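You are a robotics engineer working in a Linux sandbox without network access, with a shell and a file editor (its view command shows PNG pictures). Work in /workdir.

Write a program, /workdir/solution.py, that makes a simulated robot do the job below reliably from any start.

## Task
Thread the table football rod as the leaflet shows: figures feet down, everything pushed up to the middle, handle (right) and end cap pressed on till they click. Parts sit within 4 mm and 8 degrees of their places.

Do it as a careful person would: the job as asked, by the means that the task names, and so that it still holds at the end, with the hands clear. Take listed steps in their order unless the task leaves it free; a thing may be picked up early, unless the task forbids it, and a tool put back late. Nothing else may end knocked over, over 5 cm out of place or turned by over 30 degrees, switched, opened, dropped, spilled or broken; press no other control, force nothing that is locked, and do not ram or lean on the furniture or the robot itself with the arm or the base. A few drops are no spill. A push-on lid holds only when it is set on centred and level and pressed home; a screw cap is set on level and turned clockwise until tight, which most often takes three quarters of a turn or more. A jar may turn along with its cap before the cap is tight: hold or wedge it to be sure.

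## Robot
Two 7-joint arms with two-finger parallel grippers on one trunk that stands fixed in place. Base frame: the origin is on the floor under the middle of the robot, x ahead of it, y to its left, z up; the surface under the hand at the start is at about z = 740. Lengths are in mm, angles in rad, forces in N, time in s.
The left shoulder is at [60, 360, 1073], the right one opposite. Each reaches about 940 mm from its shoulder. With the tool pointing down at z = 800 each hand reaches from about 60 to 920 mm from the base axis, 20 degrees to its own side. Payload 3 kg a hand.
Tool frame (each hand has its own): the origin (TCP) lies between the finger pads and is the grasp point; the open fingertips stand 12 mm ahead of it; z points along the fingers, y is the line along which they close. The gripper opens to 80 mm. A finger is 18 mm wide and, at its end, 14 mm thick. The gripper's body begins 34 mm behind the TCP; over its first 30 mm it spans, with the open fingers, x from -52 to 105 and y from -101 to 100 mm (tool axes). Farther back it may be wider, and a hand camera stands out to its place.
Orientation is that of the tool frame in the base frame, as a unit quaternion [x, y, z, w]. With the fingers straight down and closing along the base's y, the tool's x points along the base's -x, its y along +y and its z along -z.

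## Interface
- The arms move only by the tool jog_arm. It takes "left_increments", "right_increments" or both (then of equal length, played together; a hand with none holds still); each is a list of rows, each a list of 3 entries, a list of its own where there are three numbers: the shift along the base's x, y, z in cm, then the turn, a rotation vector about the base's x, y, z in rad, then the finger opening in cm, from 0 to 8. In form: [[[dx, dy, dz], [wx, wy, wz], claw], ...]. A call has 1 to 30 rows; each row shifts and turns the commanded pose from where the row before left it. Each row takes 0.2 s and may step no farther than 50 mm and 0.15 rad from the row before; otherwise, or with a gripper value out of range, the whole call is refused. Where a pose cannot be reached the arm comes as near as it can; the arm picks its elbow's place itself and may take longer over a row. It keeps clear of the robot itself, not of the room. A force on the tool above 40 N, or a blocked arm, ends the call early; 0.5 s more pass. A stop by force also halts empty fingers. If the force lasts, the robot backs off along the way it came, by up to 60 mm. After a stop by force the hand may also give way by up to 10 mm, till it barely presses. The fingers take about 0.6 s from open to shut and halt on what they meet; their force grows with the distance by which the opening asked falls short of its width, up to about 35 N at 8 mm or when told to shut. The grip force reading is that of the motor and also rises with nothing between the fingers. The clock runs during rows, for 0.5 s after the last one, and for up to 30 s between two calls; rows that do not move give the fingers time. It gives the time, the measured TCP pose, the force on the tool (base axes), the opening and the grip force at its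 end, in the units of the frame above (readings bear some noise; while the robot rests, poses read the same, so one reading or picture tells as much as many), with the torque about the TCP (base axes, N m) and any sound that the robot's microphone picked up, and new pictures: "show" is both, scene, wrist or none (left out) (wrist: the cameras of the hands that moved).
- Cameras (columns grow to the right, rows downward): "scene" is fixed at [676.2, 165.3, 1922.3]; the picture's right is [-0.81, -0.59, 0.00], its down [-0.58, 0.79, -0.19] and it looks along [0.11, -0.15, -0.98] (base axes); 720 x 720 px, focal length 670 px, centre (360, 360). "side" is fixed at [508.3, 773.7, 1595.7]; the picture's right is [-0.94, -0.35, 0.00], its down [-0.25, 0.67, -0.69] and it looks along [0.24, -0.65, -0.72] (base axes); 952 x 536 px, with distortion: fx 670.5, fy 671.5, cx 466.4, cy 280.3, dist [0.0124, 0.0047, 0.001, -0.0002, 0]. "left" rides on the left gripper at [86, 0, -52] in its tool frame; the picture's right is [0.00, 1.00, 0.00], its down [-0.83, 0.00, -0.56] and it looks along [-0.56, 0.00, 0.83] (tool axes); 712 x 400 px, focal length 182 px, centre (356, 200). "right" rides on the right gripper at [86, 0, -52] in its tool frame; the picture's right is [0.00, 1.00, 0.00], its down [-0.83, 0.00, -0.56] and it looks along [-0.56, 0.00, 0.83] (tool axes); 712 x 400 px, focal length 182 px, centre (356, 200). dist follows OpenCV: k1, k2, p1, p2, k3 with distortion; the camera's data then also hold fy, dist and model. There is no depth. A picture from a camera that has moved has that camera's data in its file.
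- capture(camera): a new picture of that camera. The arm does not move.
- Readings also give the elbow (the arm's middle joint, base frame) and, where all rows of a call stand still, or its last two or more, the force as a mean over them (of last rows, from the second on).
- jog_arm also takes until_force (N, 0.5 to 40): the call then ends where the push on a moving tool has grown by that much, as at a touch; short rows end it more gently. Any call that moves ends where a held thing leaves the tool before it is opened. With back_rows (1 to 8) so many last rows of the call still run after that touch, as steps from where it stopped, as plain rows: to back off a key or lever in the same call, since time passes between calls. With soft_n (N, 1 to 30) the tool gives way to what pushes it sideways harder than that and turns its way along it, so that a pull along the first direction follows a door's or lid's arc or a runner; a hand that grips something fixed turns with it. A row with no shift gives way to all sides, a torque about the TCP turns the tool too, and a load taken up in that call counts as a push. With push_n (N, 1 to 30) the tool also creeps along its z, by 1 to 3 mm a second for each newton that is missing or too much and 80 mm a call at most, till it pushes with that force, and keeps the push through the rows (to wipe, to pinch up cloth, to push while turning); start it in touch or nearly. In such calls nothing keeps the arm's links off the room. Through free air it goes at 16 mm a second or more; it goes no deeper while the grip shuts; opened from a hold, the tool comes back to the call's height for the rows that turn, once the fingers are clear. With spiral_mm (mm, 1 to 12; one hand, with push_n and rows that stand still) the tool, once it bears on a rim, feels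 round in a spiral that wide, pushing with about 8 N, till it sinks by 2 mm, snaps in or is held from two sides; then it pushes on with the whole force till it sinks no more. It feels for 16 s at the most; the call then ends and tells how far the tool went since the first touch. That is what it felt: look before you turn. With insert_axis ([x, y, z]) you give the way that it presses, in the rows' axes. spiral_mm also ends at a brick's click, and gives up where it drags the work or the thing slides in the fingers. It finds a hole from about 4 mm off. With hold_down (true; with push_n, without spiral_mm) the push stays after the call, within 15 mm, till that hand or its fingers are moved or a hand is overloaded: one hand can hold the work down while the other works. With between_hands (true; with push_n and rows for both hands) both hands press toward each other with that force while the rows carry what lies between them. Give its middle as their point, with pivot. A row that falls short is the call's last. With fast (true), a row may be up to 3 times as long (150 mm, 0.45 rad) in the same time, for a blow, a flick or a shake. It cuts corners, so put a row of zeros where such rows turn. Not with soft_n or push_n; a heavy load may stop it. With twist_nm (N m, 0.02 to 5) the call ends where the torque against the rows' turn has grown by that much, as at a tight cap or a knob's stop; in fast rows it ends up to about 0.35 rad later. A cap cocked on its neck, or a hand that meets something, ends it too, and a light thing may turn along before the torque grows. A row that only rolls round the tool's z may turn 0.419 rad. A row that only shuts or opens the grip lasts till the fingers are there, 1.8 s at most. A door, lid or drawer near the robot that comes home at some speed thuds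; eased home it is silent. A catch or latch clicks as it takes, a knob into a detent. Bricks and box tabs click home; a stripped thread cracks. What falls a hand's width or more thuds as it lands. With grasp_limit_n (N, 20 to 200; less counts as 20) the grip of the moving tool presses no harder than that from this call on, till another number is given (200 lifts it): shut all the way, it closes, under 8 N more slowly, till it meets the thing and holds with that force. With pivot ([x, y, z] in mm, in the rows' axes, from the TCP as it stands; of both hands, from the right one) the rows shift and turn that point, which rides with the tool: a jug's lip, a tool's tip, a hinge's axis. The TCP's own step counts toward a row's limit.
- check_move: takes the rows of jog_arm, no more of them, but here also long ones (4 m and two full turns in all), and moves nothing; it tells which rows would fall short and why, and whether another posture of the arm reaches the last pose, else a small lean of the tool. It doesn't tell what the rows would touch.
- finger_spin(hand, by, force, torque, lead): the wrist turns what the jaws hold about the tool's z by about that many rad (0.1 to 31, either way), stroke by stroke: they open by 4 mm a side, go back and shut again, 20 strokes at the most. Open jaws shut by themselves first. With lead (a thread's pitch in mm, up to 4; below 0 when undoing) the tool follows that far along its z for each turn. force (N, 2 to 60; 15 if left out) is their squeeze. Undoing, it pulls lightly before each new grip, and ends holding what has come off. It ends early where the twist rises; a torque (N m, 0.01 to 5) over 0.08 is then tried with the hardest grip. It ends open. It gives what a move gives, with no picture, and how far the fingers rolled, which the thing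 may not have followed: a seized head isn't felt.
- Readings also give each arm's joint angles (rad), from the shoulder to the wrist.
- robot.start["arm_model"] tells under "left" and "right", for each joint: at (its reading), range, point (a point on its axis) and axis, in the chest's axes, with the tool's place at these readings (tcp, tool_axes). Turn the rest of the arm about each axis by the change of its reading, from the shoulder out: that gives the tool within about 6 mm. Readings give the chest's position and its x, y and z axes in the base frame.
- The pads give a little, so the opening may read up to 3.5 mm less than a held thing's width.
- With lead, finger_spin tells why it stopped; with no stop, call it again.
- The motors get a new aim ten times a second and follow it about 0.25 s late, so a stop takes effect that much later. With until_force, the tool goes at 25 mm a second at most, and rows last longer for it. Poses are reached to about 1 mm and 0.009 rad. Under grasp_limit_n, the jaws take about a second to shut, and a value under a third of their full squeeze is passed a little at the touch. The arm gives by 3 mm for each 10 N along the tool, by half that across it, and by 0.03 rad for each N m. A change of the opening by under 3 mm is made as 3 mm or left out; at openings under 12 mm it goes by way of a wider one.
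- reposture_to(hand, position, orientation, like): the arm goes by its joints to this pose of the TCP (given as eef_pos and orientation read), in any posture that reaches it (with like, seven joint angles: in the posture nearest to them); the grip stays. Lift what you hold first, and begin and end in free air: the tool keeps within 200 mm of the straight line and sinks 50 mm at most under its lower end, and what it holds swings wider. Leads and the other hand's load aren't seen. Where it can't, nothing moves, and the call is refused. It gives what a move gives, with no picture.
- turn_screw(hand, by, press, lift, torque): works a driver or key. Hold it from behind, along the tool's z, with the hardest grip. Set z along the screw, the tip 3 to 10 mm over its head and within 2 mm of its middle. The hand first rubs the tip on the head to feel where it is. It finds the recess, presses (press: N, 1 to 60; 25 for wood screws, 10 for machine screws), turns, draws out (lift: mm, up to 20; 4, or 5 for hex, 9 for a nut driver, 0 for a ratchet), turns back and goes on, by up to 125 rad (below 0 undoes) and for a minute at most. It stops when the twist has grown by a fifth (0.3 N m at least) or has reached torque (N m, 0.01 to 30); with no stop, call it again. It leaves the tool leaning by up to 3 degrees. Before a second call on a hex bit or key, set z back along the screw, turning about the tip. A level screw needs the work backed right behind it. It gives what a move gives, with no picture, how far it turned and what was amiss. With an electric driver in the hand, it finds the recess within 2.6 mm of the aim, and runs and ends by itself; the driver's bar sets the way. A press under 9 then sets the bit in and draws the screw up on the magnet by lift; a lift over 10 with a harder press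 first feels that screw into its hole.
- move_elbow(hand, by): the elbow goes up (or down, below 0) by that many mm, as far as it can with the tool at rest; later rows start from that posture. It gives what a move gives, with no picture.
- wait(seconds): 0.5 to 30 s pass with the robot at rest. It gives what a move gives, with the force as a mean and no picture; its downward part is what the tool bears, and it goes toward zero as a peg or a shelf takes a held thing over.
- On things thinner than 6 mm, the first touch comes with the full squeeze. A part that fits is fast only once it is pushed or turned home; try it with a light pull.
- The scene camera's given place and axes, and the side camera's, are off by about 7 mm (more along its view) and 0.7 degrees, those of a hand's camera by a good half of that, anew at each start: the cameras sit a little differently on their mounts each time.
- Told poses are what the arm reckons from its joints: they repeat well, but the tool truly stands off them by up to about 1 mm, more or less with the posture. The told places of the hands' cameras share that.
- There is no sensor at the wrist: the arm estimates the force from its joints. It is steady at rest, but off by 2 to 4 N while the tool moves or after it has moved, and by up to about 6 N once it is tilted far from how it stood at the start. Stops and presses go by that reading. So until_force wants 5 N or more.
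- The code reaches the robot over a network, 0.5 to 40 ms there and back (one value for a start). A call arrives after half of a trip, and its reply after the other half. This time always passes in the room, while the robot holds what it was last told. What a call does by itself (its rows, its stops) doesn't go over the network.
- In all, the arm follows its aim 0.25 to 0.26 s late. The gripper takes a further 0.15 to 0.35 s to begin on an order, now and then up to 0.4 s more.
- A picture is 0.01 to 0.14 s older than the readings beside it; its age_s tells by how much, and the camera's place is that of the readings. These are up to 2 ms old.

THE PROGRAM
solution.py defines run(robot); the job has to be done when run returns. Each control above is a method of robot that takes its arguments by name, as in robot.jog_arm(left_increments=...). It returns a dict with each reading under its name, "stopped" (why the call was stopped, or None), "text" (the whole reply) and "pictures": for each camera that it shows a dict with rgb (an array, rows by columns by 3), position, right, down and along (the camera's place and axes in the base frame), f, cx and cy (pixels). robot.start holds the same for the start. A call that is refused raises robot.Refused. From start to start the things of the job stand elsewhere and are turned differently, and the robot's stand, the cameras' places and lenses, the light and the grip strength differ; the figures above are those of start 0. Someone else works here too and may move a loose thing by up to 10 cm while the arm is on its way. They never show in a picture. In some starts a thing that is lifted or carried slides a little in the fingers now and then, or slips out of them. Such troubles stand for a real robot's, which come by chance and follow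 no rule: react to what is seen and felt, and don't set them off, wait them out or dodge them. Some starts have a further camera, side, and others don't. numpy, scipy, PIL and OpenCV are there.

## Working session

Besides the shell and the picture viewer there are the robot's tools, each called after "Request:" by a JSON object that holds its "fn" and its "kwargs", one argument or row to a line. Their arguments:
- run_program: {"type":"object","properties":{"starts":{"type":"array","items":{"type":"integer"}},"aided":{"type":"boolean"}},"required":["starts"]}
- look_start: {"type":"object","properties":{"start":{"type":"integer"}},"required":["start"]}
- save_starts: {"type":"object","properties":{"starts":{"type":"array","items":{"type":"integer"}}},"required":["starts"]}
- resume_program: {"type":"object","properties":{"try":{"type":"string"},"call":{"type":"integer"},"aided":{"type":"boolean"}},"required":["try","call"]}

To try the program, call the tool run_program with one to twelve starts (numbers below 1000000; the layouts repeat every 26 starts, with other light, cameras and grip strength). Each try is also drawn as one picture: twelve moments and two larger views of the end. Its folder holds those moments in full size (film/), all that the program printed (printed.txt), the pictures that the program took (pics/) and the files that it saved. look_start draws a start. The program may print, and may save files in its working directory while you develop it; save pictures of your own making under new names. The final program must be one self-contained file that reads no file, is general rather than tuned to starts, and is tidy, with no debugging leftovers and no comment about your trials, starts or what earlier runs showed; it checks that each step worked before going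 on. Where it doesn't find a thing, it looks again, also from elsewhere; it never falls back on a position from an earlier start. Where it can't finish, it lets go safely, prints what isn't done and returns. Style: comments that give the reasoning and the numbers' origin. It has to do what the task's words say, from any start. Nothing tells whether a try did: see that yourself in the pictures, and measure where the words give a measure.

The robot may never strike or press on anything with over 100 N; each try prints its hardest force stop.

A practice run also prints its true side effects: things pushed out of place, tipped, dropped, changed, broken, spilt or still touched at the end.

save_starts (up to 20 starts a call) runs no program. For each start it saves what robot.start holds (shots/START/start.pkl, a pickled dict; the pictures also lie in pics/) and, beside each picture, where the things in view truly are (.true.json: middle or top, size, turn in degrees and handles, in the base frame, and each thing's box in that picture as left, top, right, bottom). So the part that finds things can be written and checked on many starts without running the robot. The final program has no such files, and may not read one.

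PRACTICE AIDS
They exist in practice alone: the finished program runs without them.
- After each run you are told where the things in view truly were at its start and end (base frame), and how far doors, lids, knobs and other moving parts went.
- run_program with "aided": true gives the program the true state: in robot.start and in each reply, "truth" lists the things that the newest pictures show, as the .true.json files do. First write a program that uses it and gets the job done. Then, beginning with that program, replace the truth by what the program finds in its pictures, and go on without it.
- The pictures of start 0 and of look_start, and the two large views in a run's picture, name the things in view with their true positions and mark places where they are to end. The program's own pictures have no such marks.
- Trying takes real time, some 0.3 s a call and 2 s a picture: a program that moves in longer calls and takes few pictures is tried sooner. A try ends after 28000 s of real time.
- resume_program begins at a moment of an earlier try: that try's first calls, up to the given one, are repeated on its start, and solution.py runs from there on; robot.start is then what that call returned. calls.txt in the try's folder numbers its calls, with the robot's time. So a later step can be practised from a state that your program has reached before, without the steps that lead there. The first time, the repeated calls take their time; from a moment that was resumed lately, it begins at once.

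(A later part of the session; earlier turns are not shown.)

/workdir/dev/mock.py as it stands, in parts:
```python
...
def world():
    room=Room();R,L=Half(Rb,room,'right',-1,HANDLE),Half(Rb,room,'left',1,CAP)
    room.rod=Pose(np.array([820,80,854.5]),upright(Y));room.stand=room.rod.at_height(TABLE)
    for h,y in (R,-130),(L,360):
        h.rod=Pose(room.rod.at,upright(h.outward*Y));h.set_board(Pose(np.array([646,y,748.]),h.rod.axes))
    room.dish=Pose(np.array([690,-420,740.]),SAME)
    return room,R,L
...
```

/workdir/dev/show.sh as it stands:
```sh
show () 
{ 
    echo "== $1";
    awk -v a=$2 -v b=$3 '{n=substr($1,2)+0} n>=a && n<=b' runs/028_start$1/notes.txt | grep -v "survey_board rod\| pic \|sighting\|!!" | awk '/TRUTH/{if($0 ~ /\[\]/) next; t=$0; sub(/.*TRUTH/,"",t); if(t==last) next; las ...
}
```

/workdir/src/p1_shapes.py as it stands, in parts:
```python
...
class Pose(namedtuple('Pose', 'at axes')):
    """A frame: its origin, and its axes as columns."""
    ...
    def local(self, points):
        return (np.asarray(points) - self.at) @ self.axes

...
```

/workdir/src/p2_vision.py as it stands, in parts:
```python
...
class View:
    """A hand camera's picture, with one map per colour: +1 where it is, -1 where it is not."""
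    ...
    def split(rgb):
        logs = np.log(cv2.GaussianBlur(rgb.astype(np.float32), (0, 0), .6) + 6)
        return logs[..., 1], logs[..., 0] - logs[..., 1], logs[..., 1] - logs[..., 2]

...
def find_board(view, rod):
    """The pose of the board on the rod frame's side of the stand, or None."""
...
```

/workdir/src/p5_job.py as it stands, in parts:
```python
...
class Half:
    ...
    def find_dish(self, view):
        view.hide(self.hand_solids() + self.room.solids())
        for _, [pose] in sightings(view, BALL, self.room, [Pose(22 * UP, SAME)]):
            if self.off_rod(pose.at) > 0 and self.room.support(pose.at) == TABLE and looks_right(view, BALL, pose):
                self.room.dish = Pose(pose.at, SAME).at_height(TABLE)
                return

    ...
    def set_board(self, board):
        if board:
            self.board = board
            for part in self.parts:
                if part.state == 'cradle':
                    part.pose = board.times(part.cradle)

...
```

Request:
{"fn": "run_program", "kwargs": {
  "starts": [300,301,302,303,304,305,306,307,308,309,310,311]
}}

```text
start 300: the program ran to its end; ended at 646 s after 475 calls; force stops 0; side effects: none; picture: runs/031_start300/film.png
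truly, at the start (base frame, mm): football figure middle [700.0, 87.0, 800.0], turned -70.0 degrees; spacer tube middle [644.0, 19.0, 759.0], turned -70.0 degrees; football figure middle [720.0, 31.0, 800.0], turned -70.0 degrees; nylon washer middle [739.0, -21.0, 763.0], turned -70.0 degrees; buffer spring middle [683.0, -89.0, 758.0], turned -70.0 degrees; nylon washer middle [755.0, -65.0, 763.0], turned -70.0 degrees; rubber bumper middle [706.0, -153.0, 762.0], turned -70.0 degrees; rod bearing middle [727.0, -211.0, 765.0], turned -70.0 degrees; football figure middle [763.0, 225.0, 800.0], turned -81.0 degrees; spacer tube middle [681.0, 258.0, 759.0], turned -81.0 degrees; football figure middle [754.0, 284.0, 800.0], turned -81.0 degrees; nylon washer middle [745.0, 339.0, 763.0], turned -81.0 degrees; buffer spring middle [663.0, 371.0, 758.0], turned -81.0 degrees; nylon washer middle [738.0, 385.0, 763.0], turned -81.0 degrees; rubber bumper middle [653.0, 438.0, 762.0], turned -81.0 degrees; rod bearing middle [643.0, 500.0, 765.0], turned -81.0 degrees
truly, at the end (base frame, mm): football figure middle [820.0, 10.0, 834.0], turned -90.0 degrees; spacer tube middle [820.0, -60.0, 854.0], turned -90.0 degrees; football figure middle [820.0, -130.0, 834.0], turned -90.0 degrees; nylon washer middle [820.0, -144.0, 854.0], turned -90.0 degrees; buffer spring middle [820.0, -167.0, 854.0], turned -90.0 degrees; nylon washer middle [820.0, -189.0, 854.0], turned -90.0 degrees; rubber bumper middle [820.0, -203.0, 854.0], turned -90.0 degrees; rod bearing middle [820.0, -229.0, 854.0], turned -90.0 degrees; football figure middle [820.0, 150.0, 834.0], turned -90.0 degrees; spacer tube middle [820.0, 220.0, 854.0], turned -90.0 degrees; football figure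 middle [820.0, 290.0, 834.0], turned -90.0 degrees; nylon washer middle [820.0, 304.0, 854.0], turned -90.0 degrees; buffer spring middle [820.0, 327.0, 854.0], turned -90.0 degrees; nylon washer middle [820.0, 349.0, 854.0], turned -90.0 degrees; rubber bumper middle [820.0, 363.0, 854.0], turned -90.0 degrees; rod bearing middle [820.0, 389.0, 855.0], turned -90.0 degrees
The rod is threaded.

start 301: the program ran to its end; ended at 618 s after 462 calls; force stops 0; side effects: none; picture: runs/031_start301/film.png
truly, at the start (base frame, mm): football figure middle [712.0, 30.0, 800.0], turned -85.0 degrees; spacer tube middle [640.0, -22.0, 759.0], turned -85.0 degrees; football figure middle [717.0, -30.0, 800.0], turned -85.0 degrees; nylon washer middle [722.0, -85.0, 763.0], turned -85.0 degrees; buffer spring middle [650.0, -137.0, 758.0], turned -85.0 degrees; nylon washer middle [726.0, -132.0, 763.0], turned -85.0 degrees; rubber bumper middle [657.0, -204.0, 762.0], turned -85.0 degrees; rod bearing middle [662.0, -266.0, 765.0], turned -85.0 degrees; football figure middle [797.0, 227.0, 800.0], turned -71.0 degrees; spacer tube middle [711.0, 246.0, 759.0], turned -71.0 degrees; football figure middle [778.0, 284.0, 800.0], turned -71.0 degrees; nylon washer middle [760.0, 337.0, 763.0], turned -71.0 degrees; buffer spring middle [674.0, 355.0, 758.0], turned -71.0 degrees; nylon washer middle [746.0, 381.0, 763.0], turned -71.0 degrees; rubber bumper middle [653.0, 420.0, 762.0], turned -71.0 degrees; rod bearing middle [633.0, 478.0, 765.0], turned -71.0 degrees
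truly, at the end (base frame, mm): football figure middle [820.0, 10.0, 834.0], turned -90.0 degrees; spacer tube middle [820.0, -60.0, 854.0], turned -90.0 degrees; football figure middle [820.0, -130.0, 834.0], turned -90.0 degrees; nylon washer middle [820.0, -144.0, 854.0], turned -90.0 degrees; buffer spring middle [820.0, -167.0, 854.0], turned -90.0 degrees; nylon washer middle [820.0, -189.0, 854.0], turned -90.0 degrees; rubber bumper middle [820.0, -203.0, 854.0], turned -90.0 degrees; rod bearing middle [820.0, -229.0, 854.0], turned -90.0 degrees; football figure middle [820.0, 150.0, 834.0], turned -90.0 degrees; spacer tube middle [820.0, 220.0, 854.0], turned -90.0 degrees; football figure middle [820.0, 290.0, 834.0], turned -90.0 degrees; nylon washer middle [820.0, 304.0, 854.0], turned -90.0 degrees; buffer spring middle [820.0, 327.0, 854.0], turned -90.0 degrees; nylon washer middle [820.0, 349.0, 854.0], turned -91.0 degrees; rubber bumper middle [820.0, 363.0, 854.0], turned -90.0 degrees; rod bearing middle [820.0, 389.0, 854.0], turned -90.0 degrees
The rod is threaded.

start 302: the program ran to its end; ended at 614 s after 463 calls; force stops 0; side effects: none; picture: runs/031_start302/film.png
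truly, at the start (base frame, mm): football figure middle [717.0, -6.0, 800.0], turned -88.0 degrees; spacer tube middle [643.0, -54.0, 759.0], turned -88.0 degrees; football figure middle [720.0, -66.0, 800.0], turned -88.0 degrees; nylon washer middle [722.0, -121.0, 763.0], turned -88.0 degrees; buffer spring middle [647.0, -169.0, 758.0], turned -88.0 degrees; nylon washer middle [723.0, -168.0, 763.0], turned -88.0 degrees; rubber bumper middle [650.0, -237.0, 762.0], turned -88.0 degrees; rod bearing middle [652.0, -299.0, 765.0], turned -88.0 degrees; football figure middle [726.0, 180.0, 800.0], turned -98.0 degrees; spacer tube middle [657.0, 236.0, 759.0], turned -98.0 degrees; football figure middle [735.0, 239.0, 800.0], turned -98.0 degrees; nylon washer middle [743.0, 294.0, 763.0], turned -98.0 degrees; buffer spring middle [674.0, 349.0, 758.0], turned -98.0 degrees; nylon washer middle [750.0, 340.0, 763.0], turned -98.0 degrees; rubber bumper middle [684.0, 417.0, 762.0], turned -98.0 degrees; rod bearing middle [693.0, 478.0, 765.0], turned -98.0 degrees
truly, at the end (base frame, mm): football figure middle [820.0, 10.0, 834.0], turned -90.0 degrees; spacer tube middle [820.0, -59.0, 854.0], turned -90.0 degrees; football figure middle [820.0, -129.0, 834.0], turned -90.0 degrees; nylon washer middle [820.0, -144.0, 854.0], turned -90.0 degrees; buffer spring middle [820.0, -166.0, 854.0], turned -90.0 degrees; nylon washer middle [820.0, -189.0, 854.0], turned -90.0 degrees; rubber bumper middle [820.0, -202.0, 854.0], turned -90.0 degrees; rod bearing middle [820.0, -228.0, 854.0], turned -90.0 degrees; football figure middle [820.0, 150.0, 834.0], turned -90.0 degrees; spacer tube middle [820.0, 220.0, 854.0], turned -90.0 degrees; football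 figure middle [820.0, 290.0, 834.0], turned -90.0 degrees; nylon washer middle [820.0, 304.0, 854.0], turned -90.0 degrees; buffer spring middle [820.0, 327.0, 854.0], turned -90.0 degrees; nylon washer middle [820.0, 350.0, 854.0], turned -89.0 degrees; rubber bumper middle [820.0, 363.0, 854.0], turned -89.0 degrees; rod bearing middle [820.0, 389.0, 854.0], turned -90.0 degrees
The rod is threaded.

start 303: the program ran to its end; ended at 622 s after 462 calls; force stops 0; side effects: none; picture: runs/031_start303/film.png
truly, at the start (base frame, mm): football figure middle [700.0, 69.0, 800.0], turned -86.0 degrees; spacer tube middle [628.0, 19.0, 759.0], turned -86.0 degrees; football figure middle [705.0, 10.0, 800.0], turned -86.0 degrees; nylon washer middle [709.0, -45.0, 763.0], turned -86.0 degrees; buffer spring middle [636.0, -96.0, 758.0], turned -86.0 degrees; nylon washer middle [712.0, -92.0, 763.0], turned -86.0 degrees; rubber bumper middle [641.0, -163.0, 762.0], turned -86.0 degrees; rod bearing middle [646.0, -225.0, 765.0], turned -86.0 degrees; football figure middle [710.0, 146.0, 800.0], turned -90.0 degrees; spacer tube middle [634.0, 191.0, 759.0], turned -90.0 degrees; football figure middle [710.0, 206.0, 800.0], turned -90.0 degrees; nylon washer middle [710.0, 261.0, 763.0], turned -90.0 degrees; buffer spring middle [634.0, 306.0, 758.0], turned -90.0 degrees; nylon washer middle [710.0, 308.0, 763.0], turned -90.0 degrees; rubber bumper middle [634.0, 374.0, 762.0], turned -90.0 degrees; rod bearing middle [635.0, 436.0, 765.0], turned -90.0 degrees
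truly, at the end (base frame, mm): football figure middle [822.0, 10.0, 835.0], turned -90.0 degrees; spacer tube middle [820.0, -59.0, 854.0], turned -90.0 degrees; football figure middle [820.0, -129.0, 834.0], turned -90.0 degrees; nylon washer middle [820.0, -144.0, 854.0], turned -90.0 degrees; buffer spring middle [820.0, -166.0, 854.0], turned -90.0 degrees; nylon washer middle [820.0, -189.0, 854.0], turned -91.0 degrees; rubber bumper middle [820.0, -202.0, 854.0], turned -91.0 degrees; rod bearing middle [820.0, -229.0, 854.0], turned -90.0 degrees; football figure middle [820.0, 150.0, 834.0], turned -90.0 degrees; spacer tube middle [820.0, 220.0, 854.0], turned -90.0 degrees; football figure middle [820.0, 290.0, 834.0], turned -90.0 degrees; nylon washer middle [820.0, 304.0, 854.0], turned -90.0 degrees; buffer spring middle [820.0, 327.0, 854.0], turned -90.0 degrees; nylon washer middle [820.0, 349.0, 854.0], turned -90.0 degrees; rubber bumper middle [820.0, 363.0, 854.0], turned -90.0 degrees; rod bearing middle [820.0, 389.0, 854.0], turned -90.0 degrees
Not done: right half: there is no free way.

start 304: the program ran to its end; ended at 666 s after 498 calls; force stops 0; side effects: none; picture: runs/031_start304/film.png
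truly, at the start (base frame, mm): football figure middle [701.0, 25.0, 800.0], turned -92.0 degrees; spacer tube middle [623.0, -17.0, 759.0], turned -92.0 degrees; football figure middle [698.0, -35.0, 800.0], turned -92.0 degrees; nylon washer middle [696.0, -90.0, 763.0], turned -92.0 degrees; buffer spring middle [618.0, -132.0, 758.0], turned -92.0 degrees; nylon washer middle [694.0, -137.0, 763.0], turned -92.0 degrees; rubber bumper middle [615.0, -200.0, 762.0], turned -92.0 degrees; rod bearing middle [613.0, -262.0, 765.0], turned -92.0 degrees; football figure middle [692.0, 108.0, 800.0], turned -113.0 degrees; spacer tube middle [639.0, 179.0, 759.0], turned -113.0 degrees; football figure middle [715.0, 163.0, 800.0], turned -113.0 degrees; nylon washer middle [736.0, 214.0, 763.0], turned -113.0 degrees; buffer spring middle [684.0, 285.0, 758.0], turned -113.0 degrees; nylon washer middle [755.0, 257.0, 763.0], turned -113.0 degrees; rubber bumper middle [710.0, 348.0, 762.0], turned -113.0 degrees; rod bearing middle [735.0, 405.0, 765.0], turned -113.0 degrees
truly, at the end (base frame, mm): football figure middle [820.0, 10.0, 834.0], turned -90.0 degrees; spacer tube middle [820.0, -60.0, 854.0], turned -90.0 degrees; football figure middle [820.0, -130.0, 834.0], turned 90.0 degrees; nylon washer middle [820.0, -144.0, 854.0], turned -90.0 degrees; buffer spring middle [820.0, -167.0, 854.0], turned -90.0 degrees; nylon washer middle [820.0, -189.0, 854.0], turned -90.0 degrees; rubber bumper middle [820.0, -203.0, 854.0], turned -90.0 degrees; rod bearing middle [820.0, -229.0, 854.0], turned -90.0 degrees; football figure middle [820.0, 150.0, 834.0], turned -90.0 degrees; spacer tube middle [820.0, 220.0, 854.0], turned -90.0 degrees; football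 figure middle [820.0, 290.0, 834.0], turned -90.0 degrees; nylon washer middle [820.0, 304.0, 854.0], turned -90.0 degrees; buffer spring middle [820.0, 327.0, 854.0], turned -90.0 degrees; nylon washer middle [820.0, 349.0, 854.0], turned -89.0 degrees; rubber bumper middle [820.0, 363.0, 854.0], turned -89.0 degrees; rod bearing middle [820.0, 389.0, 854.0], turned -90.0 degrees
The rod is threaded.

start 305: the program ran to its end; ended at 647 s after 475 calls; force stops 1, the hardest at 40 N; side effects: none; picture: runs/031_start305/film.png
truly, at the start (base frame, mm): football figure middle [708.0, -13.0, 800.0], turned -91.0 degrees; spacer tube middle [631.0, -56.0, 759.0], turned -91.0 degrees; football figure middle [706.0, -73.0, 800.0], turned -91.0 degrees; nylon washer middle [705.0, -128.0, 763.0], turned -91.0 degrees; buffer spring middle [628.0, -171.0, 758.0], turned -91.0 degrees; nylon washer middle [704.0, -175.0, 763.0], turned -91.0 degrees; rubber bumper middle [626.0, -239.0, 762.0], turned -91.0 degrees; rod bearing middle [625.0, -301.0, 765.0], turned -91.0 degrees; football figure middle [737.0, 208.0, 800.0], turned -101.0 degrees; spacer tube middle [671.0, 267.0, 759.0], turned -101.0 degrees; football figure middle [748.0, 267.0, 800.0], turned -101.0 degrees; nylon washer middle [759.0, 321.0, 763.0], turned -101.0 degrees; buffer spring middle [693.0, 380.0, 758.0], turned -101.0 degrees; nylon washer middle [768.0, 367.0, 763.0], turned -101.0 degrees; rubber bumper middle [707.0, 446.0, 762.0], turned -101.0 degrees; rod bearing middle [719.0, 507.0, 765.0], turned -101.0 degrees
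truly, at the end (base frame, mm): football figure middle [820.0, 10.0, 834.0], turned -90.0 degrees; spacer tube middle [820.0, -59.0, 854.0], turned -90.0 degrees; football figure middle [820.0, -129.0, 834.0], turned -90.0 degrees; nylon washer middle [820.0, -144.0, 854.0], turned -90.0 degrees; buffer spring middle [820.0, -166.0, 854.0], turned -90.0 degrees; nylon washer middle [820.0, -189.0, 854.0], turned -90.0 degrees; rubber bumper middle [820.0, -202.0, 854.0], turned -90.0 degrees; rod bearing middle [820.0, -228.0, 854.0], turned -90.0 degrees; football figure middle [820.0, 150.0, 834.0], turned -90.0 degrees; spacer tube middle [820.0, 220.0, 854.0], turned -90.0 degrees; football figure middle [820.0, 290.0, 834.0], turned -90.0 degrees; nylon washer middle [820.0, 304.0, 854.0], turned -90.0 degrees; buffer spring middle [820.0, 327.0, 854.0], turned -90.0 degrees; nylon washer middle [820.0, 349.0, 854.0], turned -90.0 degrees; rubber bumper middle [820.0, 363.0, 854.0], turned -90.0 degrees; rod bearing middle [820.0, 389.0, 854.0], turned -90.0 degrees
The rod is threaded.

start 306: the program ran to its end; ended at 649 s after 480 calls; force stops 0; side effects: rod dish was pushed out of place; picture: runs/031_start306/film.png
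truly, at the start (base frame, mm): football figure middle [725.0, 43.0, 800.0], turned -89.0 degrees; spacer tube middle [650.0, -4.0, 759.0], turned -89.0 degrees; football figure middle [727.0, -17.0, 800.0], turned -89.0 degrees; nylon washer middle [728.0, -72.0, 763.0], turned -89.0 degrees; buffer spring middle [653.0, -119.0, 758.0], turned -89.0 degrees; nylon washer middle [729.0, -119.0, 763.0], turned -89.0 degrees; rubber bumper middle [654.0, -187.0, 762.0], turned -89.0 degrees; rod bearing middle [656.0, -249.0, 765.0], turned -89.0 degrees; football figure middle [778.0, 235.0, 800.0], turned -90.0 degrees; spacer tube middle [703.0, 281.0, 759.0], turned -90.0 degrees; football figure middle [779.0, 295.0, 800.0], turned -90.0 degrees; nylon washer middle [779.0, 350.0, 763.0], turned -90.0 degrees; buffer spring middle [704.0, 396.0, 758.0], turned -90.0 degrees; nylon washer middle [780.0, 397.0, 763.0], turned -90.0 degrees; rubber bumper middle [704.0, 464.0, 762.0], turned -90.0 degrees; rod bearing middle [705.0, 526.0, 765.0], turned -90.0 degrees
truly, at the end (base frame, mm): football figure middle [820.0, 10.0, 834.0], turned -90.0 degrees; spacer tube middle [820.0, -59.0, 854.0], turned -90.0 degrees; football figure middle [820.0, -129.0, 834.0], turned -90.0 degrees; nylon washer middle [820.0, -144.0, 854.0], turned -90.0 degrees; buffer spring middle [820.0, -166.0, 854.0], turned -90.0 degrees; nylon washer middle [820.0, -189.0, 854.0], turned -90.0 degrees; rubber bumper middle [820.0, -202.0, 854.0], turned -90.0 degrees; rod bearing middle [820.0, -228.0, 854.0], turned -90.0 degrees; football figure middle [820.0, 150.0, 834.0], turned -90.0 degrees; spacer tube middle [820.0, 220.0, 854.0], turned -90.0 degrees; football figure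 middle [820.0, 290.0, 834.0], turned -90.0 degrees; nylon washer middle [820.0, 304.0, 854.0], turned -90.0 degrees; buffer spring middle [820.0, 327.0, 854.0], turned -90.0 degrees; nylon washer middle [820.0, 349.0, 854.0], turned -90.0 degrees; rubber bumper middle [820.0, 363.0, 854.0], turned -90.0 degrees; rod bearing middle [820.0, 389.0, 854.0], turned -90.0 degrees
The rod is threaded.

start 307: the program ran to its end; ended at 620 s after 464 calls; force stops 0; side effects: none; picture: runs/031_start307/film.png
truly, at the start (base frame, mm): football figure middle [687.0, 44.0, 800.0], turned -86.0 degrees; spacer tube middle [614.0, -5.0, 759.0], turned -86.0 degrees; football figure middle [691.0, -16.0, 800.0], turned -86.0 degrees; nylon washer middle [694.0, -71.0, 763.0], turned -86.0 degrees; buffer spring middle [621.0, -120.0, 758.0], turned -86.0 degrees; nylon washer middle [697.0, -118.0, 763.0], turned -86.0 degrees; rubber bumper middle [626.0, -188.0, 762.0], turned -86.0 degrees; rod bearing middle [629.0, -250.0, 765.0], turned -86.0 degrees; football figure middle [708.0, 201.0, 800.0], turned -108.0 degrees; spacer tube middle [650.0, 267.0, 759.0], turned -108.0 degrees; football figure middle [727.0, 258.0, 800.0], turned -108.0 degrees; nylon washer middle [744.0, 310.0, 763.0], turned -108.0 degrees; buffer spring middle [686.0, 376.0, 758.0], turned -108.0 degrees; nylon washer middle [759.0, 355.0, 763.0], turned -108.0 degrees; rubber bumper middle [707.0, 441.0, 762.0], turned -108.0 degrees; rod bearing middle [726.0, 500.0, 765.0], turned -108.0 degrees
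truly, at the end (base frame, mm): football figure middle [820.0, 10.0, 834.0], turned -90.0 degrees; spacer tube middle [820.0, -60.0, 854.0], turned -90.0 degrees; football figure middle [820.0, -130.0, 834.0], turned -90.0 degrees; nylon washer middle [820.0, -144.0, 854.0], turned -90.0 degrees; buffer spring middle [820.0, -167.0, 854.0], turned -90.0 degrees; nylon washer middle [820.0, -189.0, 854.0], turned -91.0 degrees; rubber bumper middle [820.0, -203.0, 854.0], turned -91.0 degrees; rod bearing middle [820.0, -229.0, 854.0], turned -90.0 degrees; football figure middle [820.0, 150.0, 834.0], turned -90.0 degrees; spacer tube middle [820.0, 220.0, 854.0], turned -90.0 degrees; football figure middle [820.0, 290.0, 834.0], turned -90.0 degrees; nylon washer middle [820.0, 304.0, 854.0], turned -90.0 degrees; buffer spring middle [820.0, 327.0, 854.0], turned -90.0 degrees; nylon washer middle [820.0, 349.0, 854.0], turned -90.0 degrees; rubber bumper middle [820.0, 363.0, 854.0], turned -90.0 degrees; rod bearing middle [820.0, 389.0, 854.0], turned -90.0 degrees
The rod is threaded.

start 308: the program ran to its end; ended at 625 s after 463 calls; force stops 0; side effects: none; picture: runs/031_start308/film.png
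truly, at the start (base frame, mm): football figure middle [684.0, 5.0, 800.0], turned -87.0 degrees; spacer tube middle [611.0, -45.0, 759.0], turned -87.0 degrees; football figure middle [688.0, -55.0, 800.0], turned -87.0 degrees; nylon washer middle [691.0, -110.0, 763.0], turned -87.0 degrees; buffer spring middle [618.0, -160.0, 758.0], turned -87.0 degrees; nylon washer middle [694.0, -157.0, 763.0], turned -87.0 degrees; rubber bumper middle [622.0, -227.0, 762.0], turned -87.0 degrees; rod bearing middle [626.0, -289.0, 765.0], turned -87.0 degrees; football figure middle [789.0, 215.0, 800.0], turned -76.0 degrees; spacer tube middle [704.0, 240.0, 759.0], turned -76.0 degrees; football figure middle [774.0, 273.0, 800.0], turned -76.0 degrees; nylon washer middle [761.0, 327.0, 763.0], turned -76.0 degrees; buffer spring middle [676.0, 352.0, 758.0], turned -76.0 degrees; nylon washer middle [749.0, 372.0, 763.0], turned -76.0 degrees; rubber bumper middle [659.0, 418.0, 762.0], turned -76.0 degrees; rod bearing middle [644.0, 478.0, 765.0], turned -76.0 degrees
truly, at the end (base frame, mm): football figure middle [820.0, 10.0, 834.0], turned -90.0 degrees; spacer tube middle [820.0, -59.0, 854.0], turned -90.0 degrees; football figure middle [820.0, -129.0, 834.0], turned -90.0 degrees; nylon washer middle [820.0, -144.0, 854.0], turned -90.0 degrees; buffer spring middle [820.0, -166.0, 854.0], turned -90.0 degrees; nylon washer middle [820.0, -189.0, 854.0], turned -90.0 degrees; rubber bumper middle [820.0, -202.0, 854.0], turned -90.0 degrees; rod bearing middle [820.0, -228.0, 854.0], turned -90.0 degrees; football figure middle [820.0, 150.0, 834.0], turned -90.0 degrees; spacer tube middle [820.0, 220.0, 854.0], turned -90.0 degrees; football figure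 middle [820.0, 290.0, 834.0], turned -90.0 degrees; nylon washer middle [820.0, 304.0, 854.0], turned -90.0 degrees; buffer spring middle [820.0, 327.0, 854.0], turned -90.0 degrees; nylon washer middle [820.0, 350.0, 854.0], turned -89.0 degrees; rubber bumper middle [820.0, 363.0, 854.0], turned -89.0 degrees; rod bearing middle [820.0, 389.0, 854.0], turned -90.0 degrees
The rod is threaded.

start 309: the program ran to its end; ended at 1032 s after 971 calls; force stops 0; side effects: none; picture: runs/031_start309/film.png
truly, at the start (base frame, mm): football figure middle [700.0, 46.0, 800.0], turned -92.0 degrees; spacer tube middle [622.0, 4.0, 759.0], turned -92.0 degrees; football figure middle [697.0, -14.0, 800.0], turned -92.0 degrees; nylon washer middle [695.0, -69.0, 763.0], turned -92.0 degrees; buffer spring middle [618.0, -111.0, 758.0], turned -92.0 degrees; nylon washer middle [694.0, -116.0, 763.0], turned -92.0 degrees; rubber bumper middle [615.0, -179.0, 762.0], turned -92.0 degrees; rod bearing middle [613.0, -241.0, 765.0], turned -92.0 degrees; football figure middle [711.0, 204.0, 800.0], turned -111.0 degrees; spacer tube middle [655.0, 272.0, 759.0], turned -111.0 degrees; football figure middle [732.0, 260.0, 800.0], turned -111.0 degrees; nylon washer middle [751.0, 311.0, 763.0], turned -111.0 degrees; buffer spring middle [696.0, 380.0, 758.0], turned -111.0 degrees; nylon washer middle [767.0, 355.0, 763.0], turned -111.0 degrees; rubber bumper middle [719.0, 444.0, 762.0], turned -111.0 degrees; rod bearing middle [741.0, 502.0, 765.0], turned -111.0 degrees
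truly, at the end (base frame, mm): football figure middle [820.0, 10.0, 834.0], turned -90.0 degrees; spacer tube middle [820.0, -59.0, 854.0], turned -90.0 degrees; football figure middle [820.0, -129.0, 834.0], turned -90.0 degrees; nylon washer middle [820.0, -144.0, 854.0], turned -90.0 degrees; buffer spring middle [820.0, -166.0, 854.0], turned -90.0 degrees; nylon washer middle [820.0, -189.0, 854.0], turned -90.0 degrees; rubber bumper middle [820.0, -202.0, 854.0], turned -90.0 degrees; rod bearing middle [820.0, -228.0, 854.0], turned -90.0 degrees; football figure middle [820.0, 150.0, 834.0], turned -90.0 degrees; spacer tube middle [820.0, 220.0, 854.0], turned -90.0 degrees; football figure middle [820.0, 290.0, 834.0], turned -90.0 degrees; nylon washer middle [820.0, 305.0, 855.0], turned -89.0 degrees; buffer spring middle [917.0, 514.0, 751.0], turned -99.0 degrees; nylon washer middle [758.0, 350.0, 763.0], turned -109.0 degrees; rubber bumper middle [708.0, 438.0, 763.0], turned -109.0 degrees; rod bearing middle [727.0, 496.0, 765.0], turned -109.0 degrees
Not done: right half: there is no free way; left half: the spring would not go to its place; not on the left half: spring, washer, bumper, bearing, cap.

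start 310: the program ran to its end; ended at 652 s after 478 calls; force stops 0; side effects: none; picture: runs/031_start310/film.png
truly, at the start (base frame, mm): football figure middle [723.0, 46.0, 800.0], turned -89.0 degrees; spacer tube middle [648.0, 0.0, 759.0], turned -89.0 degrees; football figure middle [724.0, -14.0, 800.0], turned -89.0 degrees; nylon washer middle [725.0, -69.0, 763.0], turned -89.0 degrees; buffer spring middle [649.0, -115.0, 758.0], turned -89.0 degrees; nylon washer middle [725.0, -116.0, 763.0], turned -89.0 degrees; rubber bumper middle [650.0, -183.0, 762.0], turned -89.0 degrees; rod bearing middle [651.0, -245.0, 765.0], turned -89.0 degrees; football figure middle [758.0, 186.0, 800.0], turned -95.0 degrees; spacer tube middle [686.0, 238.0, 759.0], turned -95.0 degrees; football figure middle [763.0, 246.0, 800.0], turned -95.0 degrees; nylon washer middle [768.0, 301.0, 763.0], turned -95.0 degrees; buffer spring middle [697.0, 353.0, 758.0], turned -95.0 degrees; nylon washer middle [772.0, 348.0, 763.0], turned -95.0 degrees; rubber bumper middle [703.0, 420.0, 762.0], turned -95.0 degrees; rod bearing middle [709.0, 482.0, 765.0], turned -95.0 degrees
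truly, at the end (base frame, mm): football figure middle [820.0, 10.0, 834.0], turned -90.0 degrees; spacer tube middle [820.0, -59.0, 854.0], turned -90.0 degrees; football figure middle [820.0, -129.0, 834.0], turned -90.0 degrees; nylon washer middle [820.0, -144.0, 854.0], turned -90.0 degrees; buffer spring middle [820.0, -166.0, 854.0], turned -90.0 degrees; nylon washer middle [820.0, -189.0, 854.0], turned -90.0 degrees; rubber bumper middle [820.0, -202.0, 854.0], turned -90.0 degrees; rod bearing middle [820.0, -229.0, 854.0], turned -90.0 degrees; football figure middle [820.0, 150.0, 834.0], turned -90.0 degrees; spacer tube middle [820.0, 220.0, 854.0], turned -90.0 degrees; football figure middle [820.0, 290.0, 834.0], turned -90.0 degrees; nylon washer middle [820.0, 304.0, 854.0], turned -90.0 degrees; buffer spring middle [820.0, 327.0, 854.0], turned -90.0 degrees; nylon washer middle [820.0, 349.0, 854.0], turned -90.0 degrees; rubber bumper middle [820.0, 363.0, 854.0], turned -90.0 degrees; rod bearing middle [820.0, 389.0, 854.0], turned -90.0 degrees
The rod is threaded.

start 311: the program ran to its end; ended at 647 s after 476 calls; force stops 3, the hardest at 40 N; side effects: none; picture: runs/031_start311/film.png
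truly, at the start (base frame, mm): football figure middle [731.0, 22.0, 800.0], turned -72.0 degrees; spacer tube middle [672.0, -44.0, 759.0], turned -72.0 degrees; football figure middle [749.0, -35.0, 800.0], turned -72.0 degrees; nylon washer middle [766.0, -87.0, 763.0], turned -72.0 degrees; buffer spring middle [708.0, -153.0, 758.0], turned -72.0 degrees; nylon washer middle [781.0, -131.0, 763.0], turned -72.0 degrees; rubber bumper middle [730.0, -218.0, 762.0], turned -72.0 degrees; rod bearing middle [749.0, -277.0, 765.0], turned -72.0 degrees; football figure middle [780.0, 221.0, 800.0], turned -91.0 degrees; spacer tube middle [704.0, 267.0, 759.0], turned -91.0 degrees; football figure middle [780.0, 281.0, 800.0], turned -91.0 degrees; nylon washer middle [781.0, 336.0, 763.0], turned -91.0 degrees; buffer spring middle [706.0, 382.0, 758.0], turned -91.0 degrees; nylon washer middle [782.0, 383.0, 763.0], turned -91.0 degrees; rubber bumper middle [707.0, 450.0, 762.0], turned -91.0 degrees; rod bearing middle [708.0, 512.0, 765.0], turned -91.0 degrees
truly, at the end (base frame, mm): football figure middle [820.0, 10.0, 834.0], turned -90.0 degrees; spacer tube middle [820.0, -59.0, 854.0], turned -90.0 degrees; football figure middle [820.0, -129.0, 834.0], turned -90.0 degrees; nylon washer middle [820.0, -144.0, 854.0], turned -90.0 degrees; buffer spring middle [820.0, -166.0, 854.0], turned -90.0 degrees; nylon washer middle [820.0, -189.0, 854.0], turned -90.0 degrees; rubber bumper middle [820.0, -202.0, 854.0], turned -90.0 degrees; rod bearing middle [820.0, -229.0, 854.0], turned -90.0 degrees; football figure middle [820.0, 150.0, 834.0], turned -90.0 degrees; spacer tube middle [820.0, 220.0, 854.0], turned -90.0 degrees; football figure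 middle [820.0, 290.0, 834.0], turned -90.0 degrees; nylon washer middle [820.0, 304.0, 854.0], turned -90.0 degrees; buffer spring middle [820.0, 327.0, 854.0], turned -90.0 degrees; nylon washer middle [820.0, 349.0, 854.0], turned -90.0 degrees; rubber bumper middle [820.0, 363.0, 854.0], turned -90.0 degrees; rod bearing middle [820.0, 389.0, 854.0], turned -90.0 degrees
The rod is threaded.
```

```bash
cd /workdir; sed -i 's#runs/028_start$1#runs/*_start$1#' dev/show.sh; . dev/show.sh; for s in 300 301 302 303 304 305 306 307 308 309 310 311; do echo "$s: $(grep -c 'left the tool' runs/031_start$s/notes.txt) slips; $(grep -h 'TROUBLE\|UNWIND\|NO CARRY' runs/031_start$s/notes.txt | cut -c1-90 | head -4 | tr '\n' '|')"; done; grep -h "plumb\|head" runs/031_start30[39]/notes.txt | grep -v pic | cut -c1-150
```

```text
300: 0 slips; 
301: 0 slips; 
302: 0 slips; 
303: 0 slips; 
304: 2 slips; [92 126] r TROUBLE figure Trouble('stopped in row 9 (right hand): the held thing left the |
305: 0 slips; 
306: 2 slips; [99 142] r TROUBLE figure Trouble('stopped in row 9 (right hand): the held thing left the |
307: 0 slips; 
308: 0 slips; 
309: 2 slips; [353 484] l TROUBLE spring Trouble('stopped in row 17 (left hand): the held thing left the|[452 558] l TROUBLE spring Trouble('the fingers missed the spring')|[510 601] l TROUBLE spring Trouble('the fingers missed the spring')|[584 664] l TROUBLE spring Trouble('the fingers missed the spring')|
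310: 0 slips; 
311: 0 slips; 
[220 302] r plumb [-0.6  6. ] 0.86
[454 616] l plumb [0.4 0.8] 0.82
[457 618] l plumb [0.8 0.8] 0.73
[219 298] r plumb [-0.4  3. ] 0.87
```

View /workdir/runs/031_start306/film.png

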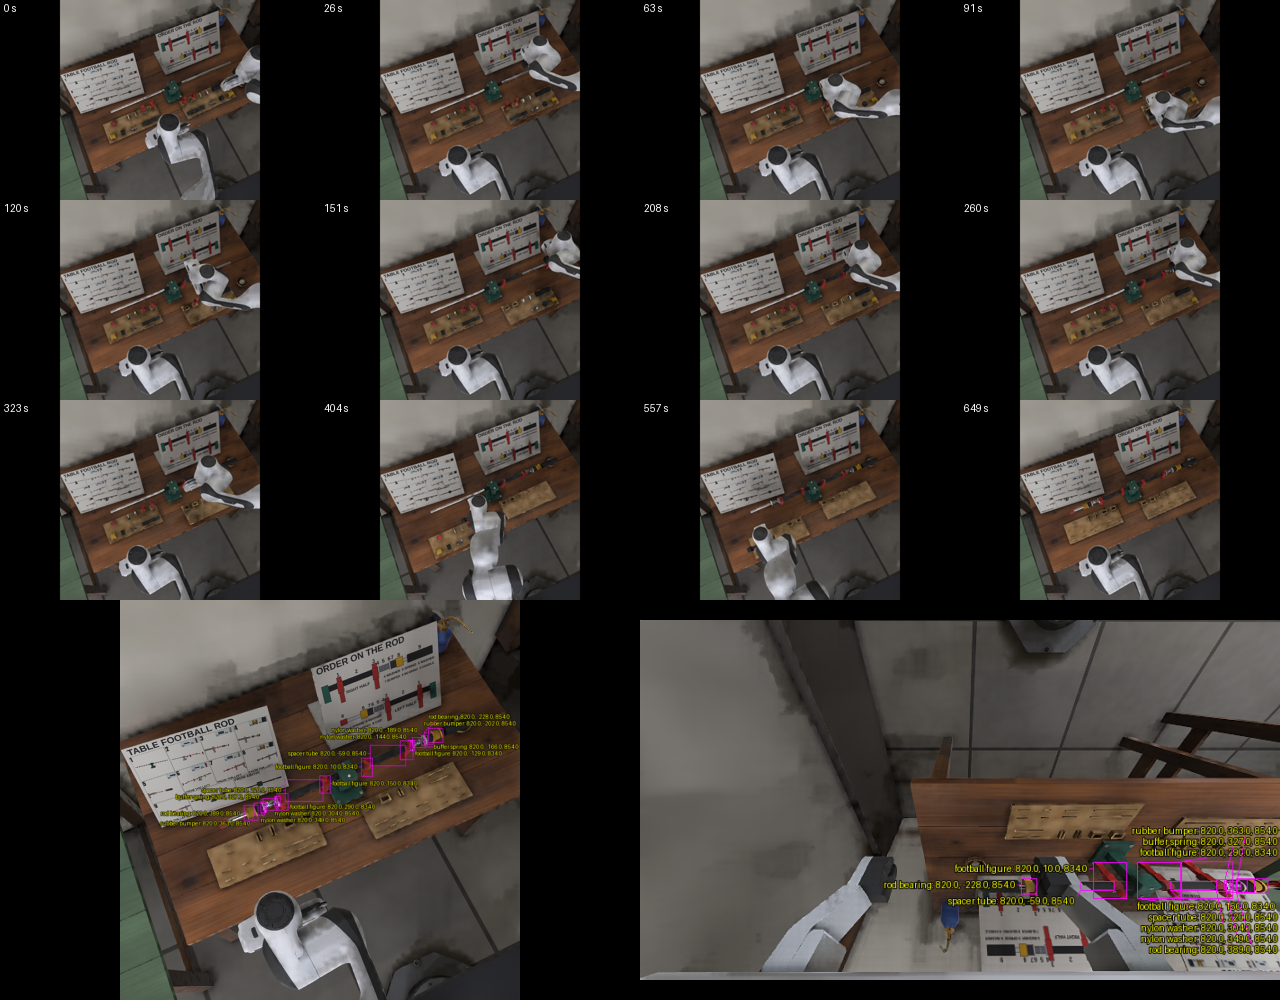

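```bash
cd /workdir; . dev/show.sh; show 306 60 125 170 40; ls runs/031_start306/film | head -20; ls -la --time-style=full-iso runs/031_start30[01]/notes.txt runs/031_start31[01]/notes.txt runs/031_start309/notes.txt | awk '{print $7,$9}'
```

```text
== 306
62 seen figure 131.89 -9.88 4.25 0.52
67 locate tube [-0.6 -1.9 0. ] 0.00 0.54
70 closed tube 20.70 21
75 thread tube 0 0 20.58 [-0.2 -0.6 -1.4]
76 in hand [35.1 0. 7.7] [35. 0.1 7.9]
79 home tube -0.10
83 seen tube -0.25 -0.15 0.00 0.84
87 locate figure [-1.7 0. 0. ] 0.00 0.49
90 closed figure 25.40 26
94 held [ -3.2 -0. -36.2] 3.00 14.00
97 thread figure 0 0 16.45 [ 1.4 -6.7 0.6]
98 in hand [-3.7 0. 39.4] [-4. -1. 39.6]
99 TROUBLE figure Trouble('stopped in row 9 (right hand): the held thing left the tool; 
103 seen figure 182.87 8.88 1.25 0.78
108 closed figure 25.40 26
114 seen figure 35.44 0.79 3.75 0.53
118 locate washer [-2. 1.4 0. ] 0.00 0.53
121 closed washer 30.00 31
125 thread washer 0 0 20.27 [ 0.8 -0.3 -1.2]
00_0s.png
01_26s.png
02_63s.png
03_91s.png
04_120s.png
05_151s.png
06_208s.png
07_260s.png
08_323s.png
09_404s.png
10_557s.png
11_649s.png
00:08:38.282513917 runs/031_start300/notes.txt
00:05:10.222505142 runs/031_start301/notes.txt
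00:13:40.358526658 runs/031_start309/notes.txt
00:06:23.466508231 runs/031_start310/notes.txt
00:05:58.110507161 runs/031_start311/notes.txt
```

```bash
cd /workdir; . dev/show.sh; show 309 340 520 190 24; show 304 85 135 170 16
```

```text
== 309
343 seen washer 0.88 0.35 0.00 0.90
347 locate spring [-0.1 1.6 0. ] 0.00 0.54
350 closed spring 20.00 21
353 TROUBLE spring Trouble('stopped in row 17 (left hand): the held thing left the tool; 
397 close spring [774.5 108.5 743.5] x[ 1 100 0] z[ 0 0 100] 0.52 [F, F, F]
417 close spring [785.3 41. 749. ] x[-100 5 0] z[ 0 0 100] 0.54 [F, F, F]
447 seen spring 20.88 -92.12 0.00 0.58
452 closed spring 13.80 21
452 TROUBLE spring Trouble('the fingers missed the spring')
495 close spring [770.6 70.1 750.5] x[ -3 100 0] z[ 0 0 100] 0.42 [F, F, F]
505 seen spring 21.50 -91.50 0.00 0.56
510 closed spring 13.80 21
510 TROUBLE spring Trouble('the fingers missed the spring')
== 304
86 locate figure [0.5 0.5 0. ] 0.00 0.52
89 closed figure 25.50 26
92 TROUBLE figure Trouble('stopped in row 9 (right hand): the held thing left the tool; 
110 close figure [640.7 -26.6 820.2] x[-12 99 0] z[ -3 0 100] 1.38 [T, T, T]
114 plan figure tool [640.7 -26.6 824.7] x[-12 99 0] z[ 0 0 -100] 26 42.49 seating 0 x[100 0 0] z[ 0 0 100] place None
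117 locate figure [-0.3 -0.1 -0. ] 1.25 0.54
120 closed figure 25.50 26
126 held [-0.3 0. -0.9] 1.00 25.50
127 thread figure 0 0 20.07 [ 0.5 -1.7 -0.5]
128 in hand [-0.2 0. 4.1] [-0.1 0.1 4. ]
129 tip figure -0.07 [ 0.7 -1.3 0.9]
133 seen figure 169.99 0.06 2.00 0.75
```

```bash
cd /workdir; awk '{n=substr($1,2)+0} n>=350 && n<=447' runs/031_start309/notes.txt | grep -v survey_board | cut -c1-150 | sed 's/ \+/ /g' | head -40; cat > dev/t8.py <<'EOF'
import sys;sys.path.insert(0,'/workdir/dev');sys.path.insert(0,'/workdir')
from t5 import *
room,R,L=world();room.dish=None
for run in sorted(glob.glob('/workdir/runs/031*'))+sorted(glob.glob('/workdir/runs/028*'))+sorted(glob.glob('/workdir/runs/02[0-3]*')):
    try: Ls=log(run)
    except Exception: continue
    x=[x for x in Ls if x['tag']=='survey_board' and x['hand']=='right']
    if not x: continue
    x=x[0];v=View(x['pic'],x['pos'],x['cast']);room.dish=None
    R.hand.pose=Pose(x['p'],x['R']);R.hand.width=x['w']
    R.set_board(find_board(v,R.rod));R.find_dish(v)
    s=int(run.split('start')[1])
    print(s%26,room.dish and tuple(np.round(R.rod.local(room.dish.at)[:2]*[1,-1]).astype(int).tolist()),'board end',int(R.rod.local(R.board.at)[0]+173))
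EOF
python3 dev/t8.py | sort -n -u | tr '\n' ';'
```

```text
[350 480] l closed spring 20.00 21
[353 484] !! carry thread stopped in row 17 (left hand): the held thing left the tool; the comma None
[353 484] l TROUBLE spring Trouble('stopped in row 17 (left hand): the held thing left the tool; 
[368 503] l sighting spring [871.5 275.3 760. ] x[ 0 0 100] z[ 26 -97 0] 0.77
[369 503] l sighting spring [805.4 709.2 750.5] x[100 3 0] z[ 0 0 100] 0.69
[378 507] pic 42 look_down_on
[378 507] l sighting spring [893.3 583.5 750.5] x[93 36 0] z[ 0 0 100] 0.46
[384 510] pic 43 search
[384 510] l sighting spring [943.3 262.7 750.5] x[ -5 100 0] z[ 0 0 100] 0.67
[385 510] l sighting spring [767.2 113.5 750.5] x[ 0 100 0] z[ 0 0 100] 0.67
[389 514] pic 44 look_down_on
[393 516] pic 45 look_down_on
[397 518] pic 46 look_down_on
[397 518] l close spring [774.5 108.5 743.5] x[ 1 100 0] z[ 0 0 100] 0.52 [np.False_, np.False_, np.False_]
[397 518] l sighting spring [925. 419. 750.5] x[95 31 0] z[ 0 0 100] 0.49
[403 522] pic 47 search
[403 522] l sighting spring [903.5 350.8 750.5] x[12 99 0] z[ 0 0 100] 0.80
[404 522] l sighting spring [886.7 222.1 750.5] x[ 0 100 0] z[ 0 0 100] 0.63
[405 522] l sighting spring [768.4 59.7 750.5] x[ -5 100 0] z[ 0 0 100] 0.58
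[409 525] pic 48 look_down_on
[413 527] pic 49 look_down_on
[417 529] pic 50 look_down_on
[417 529] l close spring [785.3 41. 749. ] x[-100 5 0] z[ 0 0 100] 0.54 [np.False_, np.False_, np.False_]
[421 536] pic 51 search
[421 536] l sighting spring [934.6 216.2 750.5] x[ 5 100 0] z[ 0 0 100] 0.91
[422 536] l sighting spring [921.2 518.3 750.5] x[60 80 0] z[ 0 0 100] 0.76
[428 540] pic 52 search
[428 540] l sighting spring [919.9 478.2 750.5] x[ 0 100 0] z[ 0 0 100] 0.89
[430 540] l sighting spring [552.4 452.6 750.5] x[ -2 100 0] z[ 0 0 100] 0.59
[434 544] pic 53 look_down_on
[434 544] l sighting spring [805.9 699.9 750.5] x[97 26 0] z[ 0 0 100] 0.54
[443 547] pic 54 look_down_on
[447 551] pic 55 see_on_rod
[447 551] l seen spring 20.88 -92.12 0.00 0.58
2 (482, 165) board end 415;6 (484, 203) board end 414;7 (515, 91) board end 365;8 (497, 60) board end 372;9 (523, 174) board end 379;10 (484, 124) board end 390;11 (528, 139) board end 408;12 (387, 191) board end 318;13 (499, 170) board end 422;14 (468, 61) board end 319;15 (521, 114) board end 376;16 (501, 158) board end 412;17 (424, 187) board end 336;18 (474, 70) board end 374;19 (504, 139) board end 417;20 (445, 123) board end 361;21 (499, 67) board end 361;22 (369, 34) board end 400;23 (470, 109) board end 354;24 (446, 80) board end 358;25 (480, 155) board end 386;
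```

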